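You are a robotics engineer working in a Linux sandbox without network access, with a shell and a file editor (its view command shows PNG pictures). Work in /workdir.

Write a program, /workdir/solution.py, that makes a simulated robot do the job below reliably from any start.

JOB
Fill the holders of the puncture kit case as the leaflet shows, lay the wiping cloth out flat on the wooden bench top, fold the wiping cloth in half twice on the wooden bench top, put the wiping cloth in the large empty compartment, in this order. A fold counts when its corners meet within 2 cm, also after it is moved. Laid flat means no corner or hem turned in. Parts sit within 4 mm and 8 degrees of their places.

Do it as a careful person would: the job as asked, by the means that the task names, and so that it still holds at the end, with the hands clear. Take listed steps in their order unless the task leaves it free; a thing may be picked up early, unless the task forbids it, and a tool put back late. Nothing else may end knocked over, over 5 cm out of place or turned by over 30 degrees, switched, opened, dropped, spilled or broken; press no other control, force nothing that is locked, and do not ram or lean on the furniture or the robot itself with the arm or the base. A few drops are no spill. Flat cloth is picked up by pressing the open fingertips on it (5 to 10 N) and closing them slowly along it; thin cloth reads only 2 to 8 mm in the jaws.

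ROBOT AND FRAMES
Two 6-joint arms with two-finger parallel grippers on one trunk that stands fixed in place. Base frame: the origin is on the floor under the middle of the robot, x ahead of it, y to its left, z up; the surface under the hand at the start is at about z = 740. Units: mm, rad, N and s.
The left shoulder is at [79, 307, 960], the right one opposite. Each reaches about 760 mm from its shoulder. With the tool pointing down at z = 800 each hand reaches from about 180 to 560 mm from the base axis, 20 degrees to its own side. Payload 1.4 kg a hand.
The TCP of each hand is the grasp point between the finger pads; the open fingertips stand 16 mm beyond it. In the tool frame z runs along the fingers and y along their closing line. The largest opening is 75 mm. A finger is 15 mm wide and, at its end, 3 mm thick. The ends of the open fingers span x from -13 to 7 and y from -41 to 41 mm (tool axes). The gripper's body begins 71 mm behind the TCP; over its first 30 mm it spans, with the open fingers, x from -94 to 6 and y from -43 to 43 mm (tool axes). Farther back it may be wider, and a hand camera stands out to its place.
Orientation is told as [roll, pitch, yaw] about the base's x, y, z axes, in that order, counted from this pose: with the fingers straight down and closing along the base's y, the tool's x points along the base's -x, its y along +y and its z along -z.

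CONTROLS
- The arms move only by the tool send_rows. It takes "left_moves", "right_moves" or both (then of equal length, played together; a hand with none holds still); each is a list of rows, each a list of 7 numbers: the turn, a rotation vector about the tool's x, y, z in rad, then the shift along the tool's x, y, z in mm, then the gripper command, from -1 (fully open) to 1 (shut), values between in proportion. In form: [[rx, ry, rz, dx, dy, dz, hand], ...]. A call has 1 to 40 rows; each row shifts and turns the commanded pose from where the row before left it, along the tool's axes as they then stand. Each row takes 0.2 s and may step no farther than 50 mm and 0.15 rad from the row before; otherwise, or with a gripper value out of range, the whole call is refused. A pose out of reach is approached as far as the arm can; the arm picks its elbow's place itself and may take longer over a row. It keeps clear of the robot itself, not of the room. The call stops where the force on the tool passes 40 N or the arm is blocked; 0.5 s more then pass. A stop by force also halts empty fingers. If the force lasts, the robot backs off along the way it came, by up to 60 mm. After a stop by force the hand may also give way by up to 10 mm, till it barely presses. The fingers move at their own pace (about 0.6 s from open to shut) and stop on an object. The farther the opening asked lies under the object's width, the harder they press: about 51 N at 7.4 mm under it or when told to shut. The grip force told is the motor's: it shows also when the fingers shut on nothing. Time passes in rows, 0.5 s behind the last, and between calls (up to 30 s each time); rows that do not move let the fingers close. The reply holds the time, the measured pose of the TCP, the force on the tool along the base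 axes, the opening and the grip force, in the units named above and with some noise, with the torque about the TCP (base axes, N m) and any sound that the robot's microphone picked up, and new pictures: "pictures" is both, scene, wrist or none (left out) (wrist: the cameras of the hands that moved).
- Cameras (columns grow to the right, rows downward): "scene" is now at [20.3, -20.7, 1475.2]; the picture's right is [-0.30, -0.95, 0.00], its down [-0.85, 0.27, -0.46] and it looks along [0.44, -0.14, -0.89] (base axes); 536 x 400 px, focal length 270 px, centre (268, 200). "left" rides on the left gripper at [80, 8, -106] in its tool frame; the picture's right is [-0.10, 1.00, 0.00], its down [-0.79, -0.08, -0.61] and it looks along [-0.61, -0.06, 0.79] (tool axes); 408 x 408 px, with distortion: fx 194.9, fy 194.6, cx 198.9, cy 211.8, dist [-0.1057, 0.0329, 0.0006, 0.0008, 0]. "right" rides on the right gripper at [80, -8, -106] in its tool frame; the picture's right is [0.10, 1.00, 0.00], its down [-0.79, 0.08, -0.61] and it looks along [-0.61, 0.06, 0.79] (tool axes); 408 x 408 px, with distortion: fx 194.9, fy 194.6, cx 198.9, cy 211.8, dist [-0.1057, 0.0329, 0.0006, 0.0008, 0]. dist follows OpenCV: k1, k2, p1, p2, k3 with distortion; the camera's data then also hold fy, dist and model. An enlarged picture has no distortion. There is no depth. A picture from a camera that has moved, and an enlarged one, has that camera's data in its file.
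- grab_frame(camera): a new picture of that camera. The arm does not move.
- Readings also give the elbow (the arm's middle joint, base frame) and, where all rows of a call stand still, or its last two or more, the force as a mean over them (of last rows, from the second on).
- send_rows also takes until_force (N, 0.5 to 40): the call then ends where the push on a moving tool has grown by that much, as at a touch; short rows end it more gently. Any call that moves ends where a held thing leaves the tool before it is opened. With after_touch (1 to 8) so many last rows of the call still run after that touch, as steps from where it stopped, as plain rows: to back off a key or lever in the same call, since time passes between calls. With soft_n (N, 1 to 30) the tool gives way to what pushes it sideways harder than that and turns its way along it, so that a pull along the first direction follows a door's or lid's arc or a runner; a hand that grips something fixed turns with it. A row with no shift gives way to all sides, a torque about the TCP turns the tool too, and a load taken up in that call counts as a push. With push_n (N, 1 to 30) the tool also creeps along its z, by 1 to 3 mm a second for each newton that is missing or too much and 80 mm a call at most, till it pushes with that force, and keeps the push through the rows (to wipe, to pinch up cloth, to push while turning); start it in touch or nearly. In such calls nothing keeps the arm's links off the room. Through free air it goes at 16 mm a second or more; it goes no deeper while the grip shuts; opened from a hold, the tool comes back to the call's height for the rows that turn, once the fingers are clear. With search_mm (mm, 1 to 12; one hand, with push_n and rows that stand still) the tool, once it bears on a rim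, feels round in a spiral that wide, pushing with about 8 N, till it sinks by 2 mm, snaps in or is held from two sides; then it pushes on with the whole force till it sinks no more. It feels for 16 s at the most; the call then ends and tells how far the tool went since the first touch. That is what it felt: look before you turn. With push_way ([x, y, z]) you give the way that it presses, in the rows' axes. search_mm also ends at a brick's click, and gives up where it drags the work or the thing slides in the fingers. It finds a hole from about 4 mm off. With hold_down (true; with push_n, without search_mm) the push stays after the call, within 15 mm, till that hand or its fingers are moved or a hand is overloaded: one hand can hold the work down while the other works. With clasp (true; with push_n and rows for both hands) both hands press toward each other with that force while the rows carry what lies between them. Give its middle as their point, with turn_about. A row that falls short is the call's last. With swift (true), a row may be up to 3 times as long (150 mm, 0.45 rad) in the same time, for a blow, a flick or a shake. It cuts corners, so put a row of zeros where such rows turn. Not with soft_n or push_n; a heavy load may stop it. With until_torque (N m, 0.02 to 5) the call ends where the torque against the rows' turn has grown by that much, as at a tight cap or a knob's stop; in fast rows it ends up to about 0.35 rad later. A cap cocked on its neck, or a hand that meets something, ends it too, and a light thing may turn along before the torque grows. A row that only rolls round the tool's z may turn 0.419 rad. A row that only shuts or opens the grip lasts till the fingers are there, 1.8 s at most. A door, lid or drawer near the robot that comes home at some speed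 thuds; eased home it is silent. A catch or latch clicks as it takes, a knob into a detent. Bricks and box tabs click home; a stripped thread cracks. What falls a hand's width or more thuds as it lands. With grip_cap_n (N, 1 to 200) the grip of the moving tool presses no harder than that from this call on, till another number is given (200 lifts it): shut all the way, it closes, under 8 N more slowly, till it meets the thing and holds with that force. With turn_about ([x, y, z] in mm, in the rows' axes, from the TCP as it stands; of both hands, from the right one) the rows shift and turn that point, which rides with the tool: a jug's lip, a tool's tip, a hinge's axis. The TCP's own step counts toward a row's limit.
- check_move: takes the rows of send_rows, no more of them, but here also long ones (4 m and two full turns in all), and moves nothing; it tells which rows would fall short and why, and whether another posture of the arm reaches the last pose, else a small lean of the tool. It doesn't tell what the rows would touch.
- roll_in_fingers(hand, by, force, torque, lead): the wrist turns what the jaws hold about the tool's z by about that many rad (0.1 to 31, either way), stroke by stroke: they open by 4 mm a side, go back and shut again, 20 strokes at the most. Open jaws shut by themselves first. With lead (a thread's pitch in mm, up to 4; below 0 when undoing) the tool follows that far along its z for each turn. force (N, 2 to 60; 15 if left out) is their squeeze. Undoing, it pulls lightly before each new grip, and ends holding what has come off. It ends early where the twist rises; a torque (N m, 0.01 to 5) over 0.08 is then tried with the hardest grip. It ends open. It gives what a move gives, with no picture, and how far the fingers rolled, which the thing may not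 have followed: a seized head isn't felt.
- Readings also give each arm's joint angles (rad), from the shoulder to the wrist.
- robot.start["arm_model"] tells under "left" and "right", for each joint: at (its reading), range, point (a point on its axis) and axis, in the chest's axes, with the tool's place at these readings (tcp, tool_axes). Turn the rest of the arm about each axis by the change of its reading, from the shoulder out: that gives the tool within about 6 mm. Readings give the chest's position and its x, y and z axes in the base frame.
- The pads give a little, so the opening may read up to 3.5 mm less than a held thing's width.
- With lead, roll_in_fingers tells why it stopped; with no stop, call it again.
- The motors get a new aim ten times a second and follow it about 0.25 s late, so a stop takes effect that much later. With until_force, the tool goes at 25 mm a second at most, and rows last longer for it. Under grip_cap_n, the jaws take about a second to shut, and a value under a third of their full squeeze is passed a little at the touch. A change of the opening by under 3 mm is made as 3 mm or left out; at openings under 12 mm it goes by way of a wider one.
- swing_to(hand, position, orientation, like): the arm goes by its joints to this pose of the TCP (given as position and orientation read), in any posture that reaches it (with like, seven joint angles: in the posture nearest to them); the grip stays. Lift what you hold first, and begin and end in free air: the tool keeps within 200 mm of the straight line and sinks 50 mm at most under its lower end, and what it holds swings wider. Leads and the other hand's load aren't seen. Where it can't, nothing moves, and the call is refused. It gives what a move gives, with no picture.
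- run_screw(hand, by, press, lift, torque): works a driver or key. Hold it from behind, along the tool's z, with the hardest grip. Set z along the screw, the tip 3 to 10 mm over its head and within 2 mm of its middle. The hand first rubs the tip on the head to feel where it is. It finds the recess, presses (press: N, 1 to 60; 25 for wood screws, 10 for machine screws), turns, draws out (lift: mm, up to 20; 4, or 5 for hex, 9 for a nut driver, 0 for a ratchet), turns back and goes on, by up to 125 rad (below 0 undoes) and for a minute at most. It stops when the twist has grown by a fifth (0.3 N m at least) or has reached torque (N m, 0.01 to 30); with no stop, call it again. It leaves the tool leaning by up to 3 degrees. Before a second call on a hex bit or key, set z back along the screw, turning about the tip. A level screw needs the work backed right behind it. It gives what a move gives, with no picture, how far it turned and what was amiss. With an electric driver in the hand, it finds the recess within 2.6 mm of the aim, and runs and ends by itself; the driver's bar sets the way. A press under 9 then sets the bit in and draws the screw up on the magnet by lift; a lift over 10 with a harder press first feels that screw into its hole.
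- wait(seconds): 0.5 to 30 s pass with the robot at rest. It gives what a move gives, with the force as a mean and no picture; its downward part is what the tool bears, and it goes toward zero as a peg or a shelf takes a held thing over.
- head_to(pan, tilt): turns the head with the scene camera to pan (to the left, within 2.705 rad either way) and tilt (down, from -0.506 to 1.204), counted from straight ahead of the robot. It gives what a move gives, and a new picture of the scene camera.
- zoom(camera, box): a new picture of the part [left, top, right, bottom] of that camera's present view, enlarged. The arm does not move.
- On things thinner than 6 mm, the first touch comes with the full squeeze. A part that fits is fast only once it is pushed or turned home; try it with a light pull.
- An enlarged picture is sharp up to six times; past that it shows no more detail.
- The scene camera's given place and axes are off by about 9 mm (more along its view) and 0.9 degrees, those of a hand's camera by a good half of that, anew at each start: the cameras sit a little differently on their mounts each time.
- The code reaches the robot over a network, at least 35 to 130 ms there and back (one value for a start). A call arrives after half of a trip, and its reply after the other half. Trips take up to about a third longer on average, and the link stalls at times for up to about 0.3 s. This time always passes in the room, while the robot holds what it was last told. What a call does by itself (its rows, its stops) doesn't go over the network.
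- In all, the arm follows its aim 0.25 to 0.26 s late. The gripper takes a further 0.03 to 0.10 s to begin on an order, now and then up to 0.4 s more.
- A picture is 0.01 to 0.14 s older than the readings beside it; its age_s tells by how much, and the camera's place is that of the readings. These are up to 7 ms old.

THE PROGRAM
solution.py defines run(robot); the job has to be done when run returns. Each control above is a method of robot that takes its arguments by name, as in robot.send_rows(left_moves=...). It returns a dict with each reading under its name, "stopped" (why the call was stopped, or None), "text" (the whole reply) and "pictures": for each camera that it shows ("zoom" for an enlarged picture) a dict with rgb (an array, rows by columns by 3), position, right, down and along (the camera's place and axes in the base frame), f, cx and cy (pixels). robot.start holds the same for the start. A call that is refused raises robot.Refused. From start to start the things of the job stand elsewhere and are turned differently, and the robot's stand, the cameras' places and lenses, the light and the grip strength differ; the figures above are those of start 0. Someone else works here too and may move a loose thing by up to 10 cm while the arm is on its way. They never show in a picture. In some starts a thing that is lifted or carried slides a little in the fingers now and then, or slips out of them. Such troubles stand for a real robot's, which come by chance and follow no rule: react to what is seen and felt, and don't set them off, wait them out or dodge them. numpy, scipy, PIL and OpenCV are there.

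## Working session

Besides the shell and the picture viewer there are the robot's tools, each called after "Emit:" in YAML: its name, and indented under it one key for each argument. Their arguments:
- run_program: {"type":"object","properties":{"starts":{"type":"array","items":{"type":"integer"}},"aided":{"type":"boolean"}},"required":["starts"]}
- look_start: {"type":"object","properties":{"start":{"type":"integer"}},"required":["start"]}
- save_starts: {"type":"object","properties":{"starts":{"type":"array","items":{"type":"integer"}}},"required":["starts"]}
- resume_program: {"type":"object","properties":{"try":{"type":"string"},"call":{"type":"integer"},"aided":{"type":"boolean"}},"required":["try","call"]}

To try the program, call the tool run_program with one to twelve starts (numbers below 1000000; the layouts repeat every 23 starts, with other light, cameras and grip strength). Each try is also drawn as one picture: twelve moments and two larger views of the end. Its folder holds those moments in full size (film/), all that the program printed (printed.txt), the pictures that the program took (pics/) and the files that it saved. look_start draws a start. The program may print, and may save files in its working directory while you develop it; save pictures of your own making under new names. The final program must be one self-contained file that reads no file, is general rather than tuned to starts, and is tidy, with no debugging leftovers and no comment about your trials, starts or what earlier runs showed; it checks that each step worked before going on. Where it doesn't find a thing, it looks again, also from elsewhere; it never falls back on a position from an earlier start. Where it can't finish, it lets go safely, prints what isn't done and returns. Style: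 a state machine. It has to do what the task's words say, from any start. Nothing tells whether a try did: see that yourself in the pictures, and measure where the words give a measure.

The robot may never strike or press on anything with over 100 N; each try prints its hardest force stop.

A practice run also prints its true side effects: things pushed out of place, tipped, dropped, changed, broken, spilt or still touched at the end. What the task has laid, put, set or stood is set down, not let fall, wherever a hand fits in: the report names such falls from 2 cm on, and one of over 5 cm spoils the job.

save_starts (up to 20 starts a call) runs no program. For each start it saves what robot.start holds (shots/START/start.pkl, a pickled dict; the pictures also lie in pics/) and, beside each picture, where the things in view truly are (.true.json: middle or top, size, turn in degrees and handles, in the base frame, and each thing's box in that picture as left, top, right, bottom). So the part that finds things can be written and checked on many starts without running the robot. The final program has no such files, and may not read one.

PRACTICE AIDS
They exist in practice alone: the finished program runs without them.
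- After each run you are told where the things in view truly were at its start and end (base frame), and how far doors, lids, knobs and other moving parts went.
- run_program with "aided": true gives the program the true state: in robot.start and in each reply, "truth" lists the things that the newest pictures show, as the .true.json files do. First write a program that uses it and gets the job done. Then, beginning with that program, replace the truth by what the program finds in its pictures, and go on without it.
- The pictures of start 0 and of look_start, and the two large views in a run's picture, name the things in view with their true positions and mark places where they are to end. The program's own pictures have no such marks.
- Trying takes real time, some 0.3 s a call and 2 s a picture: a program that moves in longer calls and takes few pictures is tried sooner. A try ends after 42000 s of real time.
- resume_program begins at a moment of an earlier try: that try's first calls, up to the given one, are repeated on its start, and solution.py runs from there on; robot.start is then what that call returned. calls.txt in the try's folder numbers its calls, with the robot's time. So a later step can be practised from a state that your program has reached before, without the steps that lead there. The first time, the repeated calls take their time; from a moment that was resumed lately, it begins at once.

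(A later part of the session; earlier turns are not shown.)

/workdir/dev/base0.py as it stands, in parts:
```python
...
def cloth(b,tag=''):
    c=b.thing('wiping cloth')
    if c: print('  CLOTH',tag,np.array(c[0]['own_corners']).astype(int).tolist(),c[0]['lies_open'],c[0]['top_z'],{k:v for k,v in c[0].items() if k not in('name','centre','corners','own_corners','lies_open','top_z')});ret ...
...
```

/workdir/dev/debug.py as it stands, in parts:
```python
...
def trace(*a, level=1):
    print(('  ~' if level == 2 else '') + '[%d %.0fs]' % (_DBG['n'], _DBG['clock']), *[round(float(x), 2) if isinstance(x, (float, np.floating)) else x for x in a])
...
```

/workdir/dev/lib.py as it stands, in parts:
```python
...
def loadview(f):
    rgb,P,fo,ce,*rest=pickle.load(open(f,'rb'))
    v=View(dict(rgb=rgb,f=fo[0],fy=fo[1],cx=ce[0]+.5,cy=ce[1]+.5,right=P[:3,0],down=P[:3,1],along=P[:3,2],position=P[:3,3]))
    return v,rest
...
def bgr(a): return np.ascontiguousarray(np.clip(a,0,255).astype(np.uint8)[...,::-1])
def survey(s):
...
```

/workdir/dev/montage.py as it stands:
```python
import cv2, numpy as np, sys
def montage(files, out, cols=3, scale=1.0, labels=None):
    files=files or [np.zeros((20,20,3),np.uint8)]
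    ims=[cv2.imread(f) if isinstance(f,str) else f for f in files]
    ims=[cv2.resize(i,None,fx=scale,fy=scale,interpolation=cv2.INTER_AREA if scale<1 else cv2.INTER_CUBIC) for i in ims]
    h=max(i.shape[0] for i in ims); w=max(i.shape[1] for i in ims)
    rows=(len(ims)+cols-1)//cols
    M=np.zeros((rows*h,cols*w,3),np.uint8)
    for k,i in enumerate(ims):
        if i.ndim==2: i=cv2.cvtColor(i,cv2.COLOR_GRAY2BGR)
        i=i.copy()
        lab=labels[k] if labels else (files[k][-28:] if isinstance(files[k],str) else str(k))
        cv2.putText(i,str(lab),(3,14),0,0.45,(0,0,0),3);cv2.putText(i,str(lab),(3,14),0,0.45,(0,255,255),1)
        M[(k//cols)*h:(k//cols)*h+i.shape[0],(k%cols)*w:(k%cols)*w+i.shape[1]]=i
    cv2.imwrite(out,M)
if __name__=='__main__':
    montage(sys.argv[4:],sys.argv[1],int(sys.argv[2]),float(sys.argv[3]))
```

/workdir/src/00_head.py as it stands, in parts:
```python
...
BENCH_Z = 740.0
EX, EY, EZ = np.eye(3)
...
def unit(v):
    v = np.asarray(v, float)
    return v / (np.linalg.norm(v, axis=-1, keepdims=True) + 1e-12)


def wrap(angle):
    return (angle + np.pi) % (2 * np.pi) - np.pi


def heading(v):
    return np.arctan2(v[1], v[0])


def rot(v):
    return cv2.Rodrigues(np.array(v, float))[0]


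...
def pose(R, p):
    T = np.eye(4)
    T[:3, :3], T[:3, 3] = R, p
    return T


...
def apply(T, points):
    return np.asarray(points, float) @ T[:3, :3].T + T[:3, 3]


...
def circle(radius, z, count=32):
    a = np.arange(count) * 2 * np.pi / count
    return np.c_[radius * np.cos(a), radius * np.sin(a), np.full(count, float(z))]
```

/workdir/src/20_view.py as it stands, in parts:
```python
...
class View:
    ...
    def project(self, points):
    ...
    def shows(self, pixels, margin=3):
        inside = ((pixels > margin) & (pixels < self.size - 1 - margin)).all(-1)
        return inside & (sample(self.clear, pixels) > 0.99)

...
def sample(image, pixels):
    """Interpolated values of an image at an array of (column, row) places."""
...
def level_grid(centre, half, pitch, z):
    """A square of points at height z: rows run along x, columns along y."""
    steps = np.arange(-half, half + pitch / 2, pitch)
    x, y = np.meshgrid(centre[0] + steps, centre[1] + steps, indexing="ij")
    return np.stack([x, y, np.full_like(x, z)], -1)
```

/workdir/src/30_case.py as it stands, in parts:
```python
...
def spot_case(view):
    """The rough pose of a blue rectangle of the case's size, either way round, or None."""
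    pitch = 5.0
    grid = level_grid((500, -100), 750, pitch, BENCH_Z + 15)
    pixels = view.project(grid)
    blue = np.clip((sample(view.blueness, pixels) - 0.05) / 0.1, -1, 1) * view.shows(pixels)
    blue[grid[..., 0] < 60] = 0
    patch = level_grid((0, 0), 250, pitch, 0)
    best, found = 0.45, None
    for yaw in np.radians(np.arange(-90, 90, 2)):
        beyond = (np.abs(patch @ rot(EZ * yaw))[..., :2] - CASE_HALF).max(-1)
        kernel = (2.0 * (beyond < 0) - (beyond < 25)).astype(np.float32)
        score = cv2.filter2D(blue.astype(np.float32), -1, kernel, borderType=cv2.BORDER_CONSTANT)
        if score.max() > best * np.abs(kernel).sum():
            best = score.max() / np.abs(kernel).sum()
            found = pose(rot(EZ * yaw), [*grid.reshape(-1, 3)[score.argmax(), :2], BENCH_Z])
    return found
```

View /workdir/tmp/m.png

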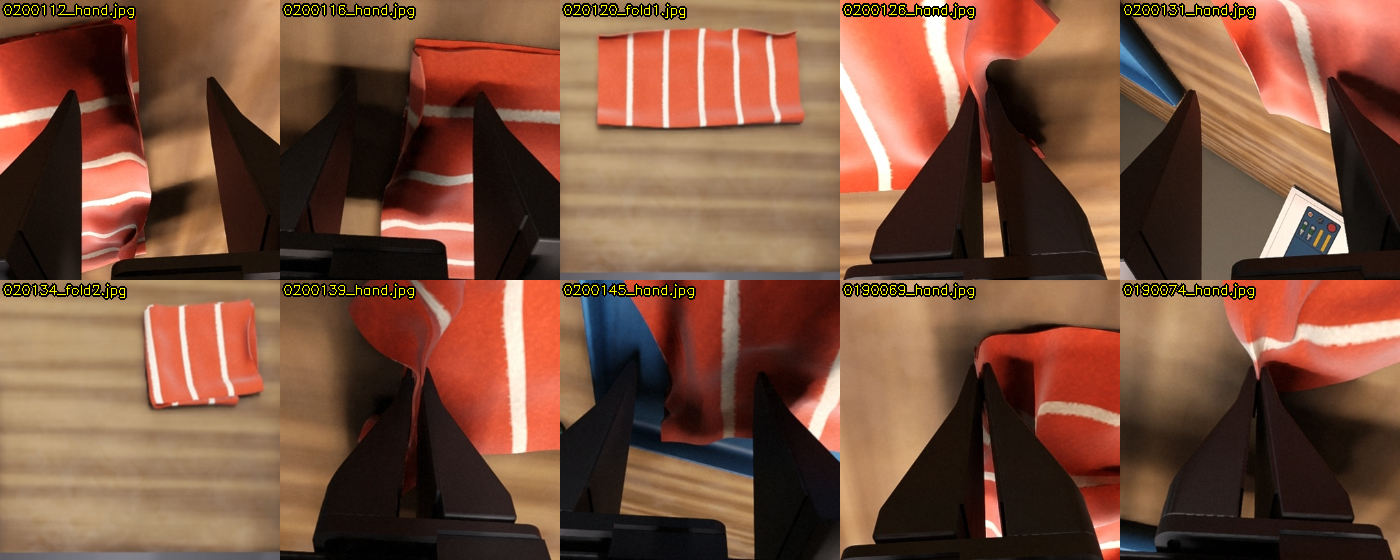

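```bash
cd /workdir && cat > src/50_cloth.py <<'E'


# ----------------------------------------------------------------------------- the cloth

CLOTH_SIDE = 276.0


def disc(radius):
    return cv2.getStructuringElement(cv2.MORPH_ELLIPSE, (2 * radius + 1, 2 * radius + 1))


def morph(mask, kind, radius):
    return cv2.morphologyEx(mask.astype(np.uint8), kind, disc(max(int(round(radius)), 1))) > 0


def largest(mask):
    labels, _ = ndimage.label(mask)
    return labels == np.bincount(labels.ravel(), minlength=2)[1:].argmax() + 1


def hues(rgb):
    """How much red outweighs green, and green blue."""
    red, green, blue = np.moveaxis(np.log(rgb + 4), -1, 0)
    return red - green, green - blue


def cloth_mask(rgb, seen, pitch):
    """The red cloth with its white stripes and its sheen, in a top view."""
    redness, warmth = hues(rgb)
    red = morph((redness > 0.3) & (redness > 0.22 + 0.65 * warmth) & seen, cv2.MORPH_OPEN, 1)
    if not red.any():
        return red
    red &= rgb[..., 0] > 0.3 * np.median(rgb[red, 0])
    sheen = (redness > 0.08 + 1.1 * np.abs(warmth)) & (rgb[..., 0] > 0.8 * np.median(rgb[red, 0]))
    red |= sheen & seen & morph(red, cv2.MORPH_DILATE, 16 / pitch)
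    return ndimage.binary_fill_holes(morph(red, cv2.MORPH_CLOSE, 9 / pitch))


def spot_cloth(view):
    """The points of the bench that the cloth covers in a wide view, or None."""
    pitch = 4.0
    grid = level_grid((500, -100), 720, pitch, BENCH_Z)
    pixels = view.project(grid)
    seen = view.shows(pixels) & (np.abs(grid[..., 0] - 500) < 400)
    mask = largest(morph(cloth_mask(sample(view.rgb, pixels), seen, pitch), cv2.MORPH_OPEN, 28 / pitch))
    return grid[mask] if mask.sum() * pitch ** 2 > 6000 else None


class Hem:
    """The stretch of the cloth's outline from one corner to another, anticlockwise."""

    def __init__(self, cloth, first, last):
        count = len(cloth.outline)
        self.points = cloth.outline[(first + np.arange((last - first) % count + 1)) % count]
        self.ends = self.points[[0, -1]]
        self.middle = self.ends.mean(0)
        self.length = np.linalg.norm(self.ends[1] - self.ends[0])
        self.along = unit(self.ends[1] - self.ends[0])
        self.outward = np.cross(self.along, EZ)
        self.sag = np.abs((self.points - self.middle) @ self.outward).max()
        self.turns = cloth.turns[[first, last]]

    @property
    def flaws(self):
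        """About zero for a whole, straight hem between sharp corners."""
        return (abs(self.length - CLOTH_SIDE + 4) / 30 + self.sag / 20
                + np.maximum(1.35 - self.turns, 0).sum() * 1.5)

    def from_side(self, side):
        """Its points, beginning at the left (1) or the right (-1) corner."""
        return self.points[::-1] if self.along[1] * side > 0 else self.points


class ClothMap:
    """The cloth as seen from above, on a grid of millimetres."""

    def __init__(self, view, centre, half=300, z=BENCH_Z + 2):
        self.grid = level_grid(np.round(centre[:2]), half, 1.0, z)
        pixels = view.project(self.grid)
        self.seen = view.shows(pixels)
        self.rgb = sample(view.smooth, pixels)
        self.red = cloth_mask(self.rgb, self.seen, 1.0)
        self.mask = largest(self.red)
        self.points = self.grid[self.mask]
        self.area = len(self.points)

    @cached_property
    def outline(self):
        """Points a millimetre apart, anticlockwise."""
        cells = cv2.findContours(self.mask.astype(np.uint8), cv2.RETR_EXTERNAL, cv2.CHAIN_APPROX_NONE)[0][0][:, 0]
        ring = ndimage.gaussian_filter1d(self.grid[cells[:, 1], cells[:, 0]], 1.5, axis=0, mode="wrap")
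        run = np.r_[0, np.cumsum(np.linalg.norm(np.diff(ring, axis=0), axis=1))]
        return np.stack([np.interp(np.arange(run[-1]), run, ring[:, k]) for k in range(3)], 1)

    @cached_property
    def turns(self):
        ahead = np.roll(self.outline, -22, axis=0) - self.outline
        return wrap(heading(ahead.T) - heading(np.roll(ahead, 22, axis=0).T))

    @cached_property
    def corners(self):
        """Places along the outline where it turns sharply."""
        highest = ndimage.maximum_filter1d(self.turns, 51, mode="wrap")
        return np.nonzero((self.turns == highest) & (self.turns > 0.5))[0]

    @cached_property
    def depth(self):
        """How far each cell lies inside the outline; negative outside."""
        return ndimage.distance_transform_edt(self.mask) - ndimage.distance_transform_edt(~self.mask)

    def depth_at(self, points):
        return sample(self.depth.astype(np.float32), (points - self.grid[0, 0])[..., 1::-1])

    def hems(self):
        return [Hem(self, first, last) for first in self.corners for last in self.corners if first != last]

    @cached_property
    def sides(self):
        """The four sides of a roughly rectangular outline."""
        yaw = np.radians(cv2.minAreaRect(self.outline[:, :2].astype(np.float32))[2])
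        tips = [(self.outline @ (rot(EZ * (yaw + np.pi * (0.25 + k / 2))) @ EX)).argmax() for k in range(5)]
        return [Hem(self, first, last) for first, last in zip(tips, tips[1:])]

    def side_facing(self, direction):
        return max(self.sides, key=lambda side: side.outward @ direction)

    @property
    def unevenness(self):
        """Under one where the cloth lies flat with no corner or hem turned in."""
        return max((1 - self.area / CLOTH_SIDE ** 2) / 0.045,
                   *((CLOTH_SIDE - side.length) / 18 for side in self.sides),
                   *(side.sag / 9 for side in self.sides),
                   *((1.5 - side.turns[0]) / 0.33 for side in self.sides))

    def shift_in(self, view, point, ahead=None):
        """How far the outline near a point appears shifted in another view; None if it is not there."""
        local = ClothMap(view, point, 70)
        edge = (local.red ^ morph(local.red, cv2.MORPH_ERODE, 1)) & ndimage.binary_erosion(local.seen, iterations=6)
        edge = local.grid[edge & (np.linalg.norm(local.grid - point, axis=-1) < 55)]
        if ahead is not None:
            edge = edge[(edge - point) @ ahead > -25]
        if len(edge) < 20:
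            return None
        shifts = level_grid((0, 0), 22, 1.0, 0.0).reshape(-1, 3)
        misses = np.minimum(np.abs(self.depth_at(edge[None, ::2] - shifts[:, None]) - 1), 4.0).mean(1)
        best = (misses + 0.03 * np.linalg.norm(shifts, axis=1)).argmin()
        trace("shift_in", shifts[best], misses[best], len(edge))
        return shifts[best] if misses[best] < 2.6 else None
E
cat > tmp/a.py <<'E'
exec(open('dev/lib.py').read())
ims=[];L=[]
def draw(m):
    im=bgr(m.rgb);o=(m.outline-m.grid[0,0])[:,1::-1].astype(np.int32);cv2.polylines(im,[o],True,(255,0,0),1)
    for k in m.corners: cv2.circle(im,tuple(map(int,o[k])),int(m.turns[k]*5),(0,255,0),1)
    h=min([h for h in m.hems() if h.outward[0]<-0.6],key=lambda h:h.flaws)
    e=(h.ends-m.grid[0,0])[:,1::-1].astype(int);cv2.line(im,tuple(map(int,e[0])),tuple(map(int,e[1])),(0,255,255),1)
    return im[::-1,::-1].copy(),h
for s in range(23,46):
    S=survey(s);t=S['get']('wiping cloth')[0];c=apply(S['off'],t['centre'])
    p=spot_cloth(S['scene']);e=np.linalg.norm((p.mean(0)-c)[:2])
    if e>35: print(s,e)
    if s in(24,25,28,34,37,45):
        m=ClothMap(S['heap'],c,200);im,h=draw(m);ims.append(im);L.append('%d f%.1f'%(s-23,h.flaws))
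fs=sorted(glob.glob('runs/01[6-9]*/*_v.pkl')+glob.glob('runs/020*/*_v.pkl'))
for i in (1,3,5,6,7,9,12,15):
    v,(t,off)=loadview(fs[i]);m=ClothMap(v,apply(off,t[0]['centre']),200);im,h=draw(m);ims.append(im);L.append('%.2f f%.1f u%.2f'%(t[0]['lies_open'],h.flaws,m.unevenness))
    if i>5: print(m.area,[(int(s.length),int(s.sag),round(s.turns[0],2)) for s in m.sides])
montage(ims,'tmp/m.png',7,0.55,L)
E
python3 tmp/a.py
```

```text
24 42.29387938452898Traceback (most recent call last):
  File "/workdir/tmp/a.py", line 11, in <module>
    p=spot_cloth(S['scene']);e=np.linalg.norm((p.mean(0)-c)[:2])
                                               ^^^^^^
AttributeError: 'NoneType' object has no attribute 'mean'
```

View /workdir/tmp/m.png

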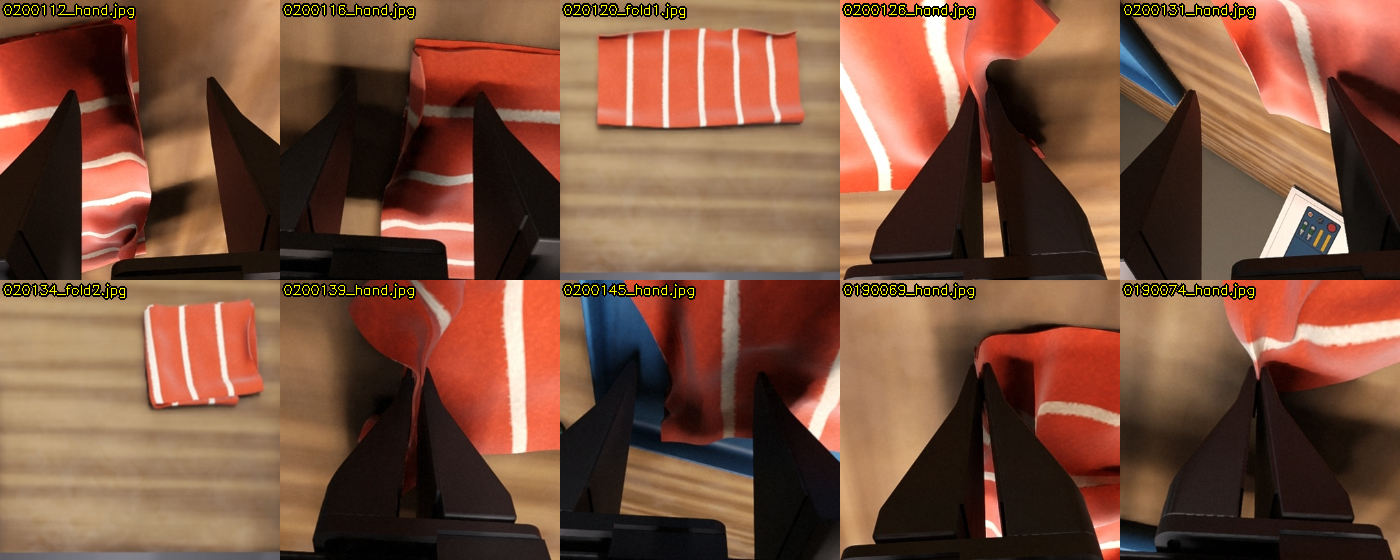

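```bash
cd /workdir && rm -f tmp/m.png; python3 - <<'E'
exec(open('dev/lib.py').read())
ims=[]
for s in (24,25):
    v=survey(s)['scene'];im=bgr(v.rgb);cs,_=cv2.findContours(v.clear.astype(np.uint8),1,1);cv2.drawContours(im,cs,-1,(0,255,0),1);ims.append(im)
montage(ims,'tmp/m.png',2,1)
E
```

```text
(no output)
```

View /workdir/tmp/m.png

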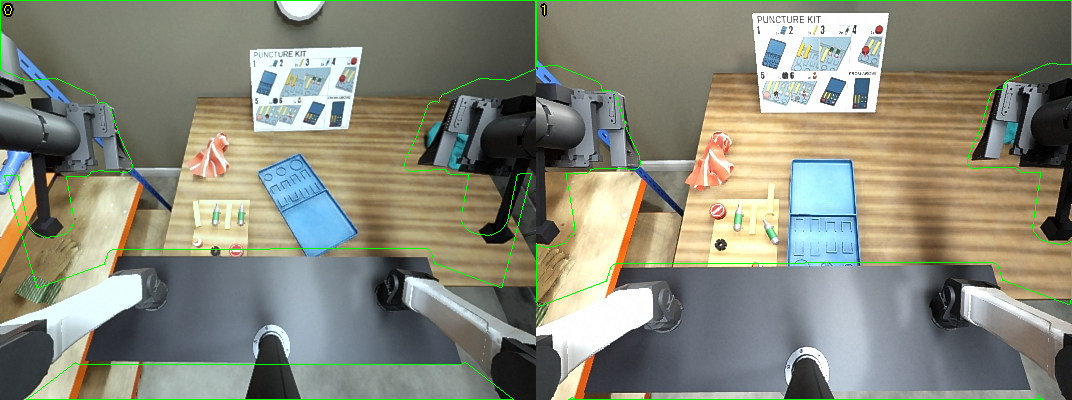

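```bash
cd /workdir && python3 - <<'E'
exec(open('dev/lib.py').read())
R={k:[] for k in ('scene','heap')}
for s in range(23,46):
    S=survey(s);t=S['get']('wiping cloth')[0];c=apply(S['off'],t['centre'])
    m=ClothMap(S['heap'],c,150);ins=morph(m.mask,cv2.MORPH_ERODE,6);out=(m.depth<-15)&(m.grid[...,1]<c[1])&(m.depth>-50)
    for k in R:
        r,w=hues(sample(S[k].rgb,S[k].project(m.grid)))
        R[k].append([np.median(r[out]),np.median(w[out]),*np.percentile((r-0.8*w)[out],[50,98]),np.median(r[ins]),np.median(w[ins]),*np.percentile((r-0.8*w)[ins],[25,50])])
for k in R:
    a=np.array(R[k]);print(k,'wood r,w,d50,d98 | cloth r,w,d25,d50');print(a.min(0),np.median(a,0),a.max(0),sep='\n');print('rel',(a[:,3]-a[:,2]).max(),(a[:,6]-a[:,2]).min(),(a[:,7]-a[:,2]).min())
E
```

```text
scene wood r,w,d50,d98 | cloth r,w,d25,d50
[ 0.06  0.23 -0.14 -0.11  0.28  0.13  0.07  0.17]
[ 0.18  0.31 -0.08 -0.04  0.51  0.27  0.21  0.31]
[ 0.26  0.39 -0.03  0.04  0.66  0.34  0.28  0.43]
rel 0.06976155042648313 0.12416419386863708 0.2592029422521591
heap wood r,w,d50,d98 | cloth r,w,d25,d50
[ 0.08  0.26 -0.16 -0.12  0.52  0.25  0.2   0.31]
[ 0.21  0.36 -0.08 -0.01  0.8   0.38  0.38  0.45]
[ 0.32  0.44 -0.01  0.07  0.89  0.48  0.5   0.55]
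rel 0.09079313278198242 0.3012396842241287 0.43346934020519257
```

```bash
cd /workdir && python3 - <<'E'
p='src/50_cloth.py';s=open(p).read()
s=s.replace('''def cloth_mask(rgb, seen, pitch):''','''def cloth_mask(rgb, seen, pitch, least=0.19):''')
s=s.replace('''(redness > 0.3) & (redness > 0.22 + 0.65 * warmth) & seen''','''(redness > least + 0.8 * np.maximum(warmth, 0.1)) & seen''')
s=s.replace('''    mask = largest(morph(cloth_mask(sample(view.rgb, pixels), seen, pitch), cv2.MORPH_OPEN, 28 / pitch))''','''    mask = morph(cloth_mask(sample(view.rgb, pixels), seen, pitch, 0.09), cv2.MORPH_CLOSE, 16 / pitch)
    mask = largest(morph(mask, cv2.MORPH_OPEN, 24 / pitch))''')
open(p,'w').write(s)
E
python3 tmp/a.py
```

```text
25 68.80535579363794
71938 [(256, 3, 1.46), (272, 6, 1.48), (268, 4, 1.6), (259, 3, 1.52)]
70421 [(251, 5, 1.42), (272, 6, 1.4), (257, 3, 1.82), (271, 2, 1.58)]
71964 [(269, 5, 1.41), (261, 10, 1.33), (250, 4, 1.33), (271, 2, 1.5)]
72359 [(254, 7, 1.55), (257, 6, 1.47), (266, 5, 1.5), (269, 6, 1.53)]
73844 [(270, 5, 1.49), (274, 5, 1.37), (261, 4, 1.52), (261, 3, 1.42)]
```

View /workdir/tmp/m.png

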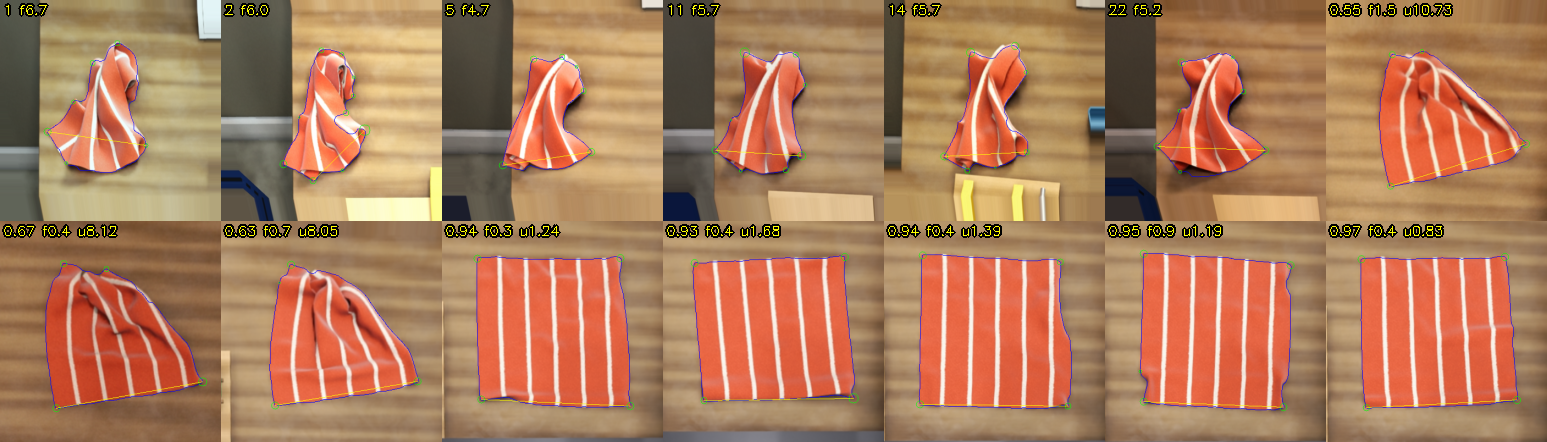

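```bash
cd /workdir && cat > src/35_board.py <<'E'


# ----------------------------------------------------------------------------- the parts board

BOARD_HALF, BOARD_TOP = np.array([125.0, 95.0]), BENCH_Z + 9


def rectangle(half):
    return np.array([[1, 1, 0], [-1, 1, 0], [-1, -1, 0], [1, -1, 0]]) * [*half, 0]


def hues(rgb):
    """How much red outweighs green, and green blue."""
    red, green, blue = np.moveaxis(np.log(rgb + 4), -1, 0)
    return red - green, green - blue


def is_wood(rgb):
    redness, warmth = hues(rgb)
    return (warmth > 0.1) & (warmth < 0.6) & (redness > -0.03) & (redness < 0.1 + 0.8 * warmth)


def spot_board(view, near):
    """The pose of a rectangle of the board's size that is paler than the wood around it, or None."""
    pitch = 2.5
    grid = level_grid(near, 300, pitch, BOARD_TOP)
    pixels = view.project(grid)
    rgb = sample(view.smooth, pixels)
    usable = ndimage.binary_erosion(is_wood(rgb) & view.shows(pixels), iterations=2)
    shade = np.log(rgb[..., 1] + 4)
    slopes = [ndimage.gaussian_filter(shade, 1.0, order=o) * usable for o in ((1, 0), (0, 1))]
    pale = np.clip((shade - np.percentile(shade[usable], [25, 90]).mean()) / 0.05, -1, 1) * usable
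    patch = level_grid((0, 0), 190, pitch, 0)
    best, found = 0.45, None
    for yaw in np.radians(np.arange(-90, 90, 1.5)):
        R = rot(EZ * yaw)
        local = (patch @ R)[..., :2]
        beyond = np.abs(local) - BOARD_HALF
        terms = [(pale, 2.0 * (beyond.max(-1) < 0) - (beyond.max(-1) < 25))]
        for axis in (0, 1):
            side = np.clip(1 - np.abs(beyond[..., axis]) / pitch, 0, 1) * (beyond[..., 1 - axis] < 0)
            rise = np.clip((slopes[0] * R[0, axis] + slopes[1] * R[1, axis]) / 0.04, -1, 1)
            terms.append((rise / 2, -side * np.sign(local[..., axis])))
        score = sum(cv2.filter2D(image.astype(np.float32), -1, (kernel / np.abs(kernel).sum()).astype(np.float32),
                                 borderType=cv2.BORDER_CONSTANT) for image, kernel in terms)
        if score.max() > best:
            best, found = score.max(), pose(R, grid.reshape(-1, 3)[score.argmax()])
    trace("board", best, found if found is None else found[:3, 3], level=2)
    return found
E
python3 - <<'E'
p='src/50_cloth.py';s=open(p).read()
a=s.index('def hues');b=s.index('def cloth_mask');open(p,'w').write(s[:a]+s[b:])
E
python3 - <<'E'
exec(open('dev/lib.py').read())
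sc=[]
def trace(*a,**k): sc.append(a[1])
out=[]
for s in range(23,46):
    S=survey(s);t=S['get']('puncture parts board')[0];c=apply(S['off'],t['centre'])
    near=np.mean([apply(S['off'],p['centre']) for v,p in S['parts']],0)
    B=spot_board(S['board'],near)
    out.append(None if B is None else (round(float(sc[-1]),2),*(B[:2,3]-c[:2]).astype(int),int((np.degrees(heading(B[:3,0]))-t['yaw'])%180-90)))
print(out)
E
```

```text
[(1.05, 0, -1, 1), (0.97, 1, -1, 0), (0.98, 0, -1, 0), (1.09, 0, -1, 0), (0.95, -1, 0, 1), (1.04, 1, -1, 0), (1.27, 1, -2, -1), (1.15, 2, -1, 0), (1.05, 53, 30, 89), (1.16, 1, 0, 0), (0.93, -1, -3, 0), (1.39, 0, 0, 0), (1.18, 0, -2, 0), (1.12, -2, -2, 0), (1.23, 3, 0, -2), (1.34, 1, 0, 0), (1.27, -1, -1, -1), (1.05, 41, 0, 1), (1.15, 3, 0, 0), (1.35, 0, -2, -1), (0.86, 31, -31, -87), (0.85, 16, -2, 0), (1.11, 2, -3, 1)]
```

```bash
cd /workdir && python3 - <<'E'
p='src/35_board.py';s=open(p).read()
s=s.replace('''def spot_board(''','''def match(image, usable, kernel):
    """At each place, the mean agreement of an image's usable part with a kernel."""
    kernel = (kernel / np.abs(kernel).sum()).astype(np.float32)
    total, weight = (cv2.filter2D(a.astype(np.float32), -1, k, borderType=cv2.BORDER_CONSTANT)
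                     for a, k in ((image * usable, kernel), (usable, np.abs(kernel))))
    return total / np.maximum(weight, 0.45)


def spot_board(''')
s=s.replace('''order=o) * usable for''','''order=o) for''').replace('''/ 0.05, -1, 1) * usable''','''/ 0.1, -1, 1)''')
s=s.replace('(rise / 2, -side','(rise, -side')
a=s.index('        score = sum(cv2');b=s.index('        if score.max() > best')
s=s[:a]+'        score = sum(match(image, usable, kernel) for image, kernel in terms)\n'+s[b:]
open(p,'w').write(s)
E
cat > tmp/b.py <<'E'
exec(open('dev/lib.py').read())
sc=[]
def trace(*a,**k): sc.append(a[1])
out=[];t0=time.time()
for s in range(23,46):
    S=survey(s);t=S['get']('puncture parts board')[0];c=apply(S['off'],t['centre'])
    near=np.mean([apply(S['off'],p['centre']) for v,p in S['parts']],0)
    B=spot_board(S['board'],near)
    out.append(None if B is None else (round(float(sc[-1]),1),*(B[:2,3]-c[:2]).astype(int),int((np.degrees(heading(B[:3,0]))-t['yaw'])%180-90)))
print(out,(time.time()-t0)/23)
E
python3 tmp/b.py
```

```text
[(2.6, 0, -1, 0), (2.8, -1, -1, 0), (2.7, -2, -1, 0), (2.5, 0, -1, 0), (2.7, -1, 0, 0), (2.6, -1, -1, 0), (2.7, 1, -2, 0), (2.7, 2, -1, 0), (2.6, 1, 0, 0), (2.7, -3, 0, 0), (2.6, -1, -3, 0), (2.7, -2, 0, 0), (2.7, 0, 0, 0), (2.7, -2, -2, 0), (2.7, 0, 0, 0), (2.7, 1, 0, 0), (2.6, -3, -1, 0), (2.7, -1, 0, 1), (2.8, 1, 0, 0), (2.7, -3, -2, -1), (2.5, -3, -1, 1), (2.5, -3, -2, 0), (2.6, 0, -3, 1)] 2.5120965708856997
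```

```bash
cd /workdir && sed -i 's/best, found = 0.45, None\r//; s/np.arange(-90, 90, 1.5)/np.arange(-90, 90, 2.5)/' src/35_board.py && sed -i 's/best, found = 0.45, None/best, found = 1.7, None/' src/35_board.py && python3 - <<'E'
exec(open('dev/lib.py').read())
ims=[]
for s in (23,24,27,31,32,33,41,43):
    S=survey(s);v=S['scene'];g=level_grid((500,-300),750,4,740)[75:310];p=v.project(g);im=bgr(sample(v.rgb,p))
    for y in range(-1000,401,200): cv2.line(im,(int((y+1050)/4),0),(int((y+1050)/4),12 if y else 30),(0,255,0),1)
    ims.append(im[::-1,::-1].copy())
montage(ims,'tmp/m.png',4,1,[0,1,4,8,9,10,18,20])
E
```

```text
(no output)
```

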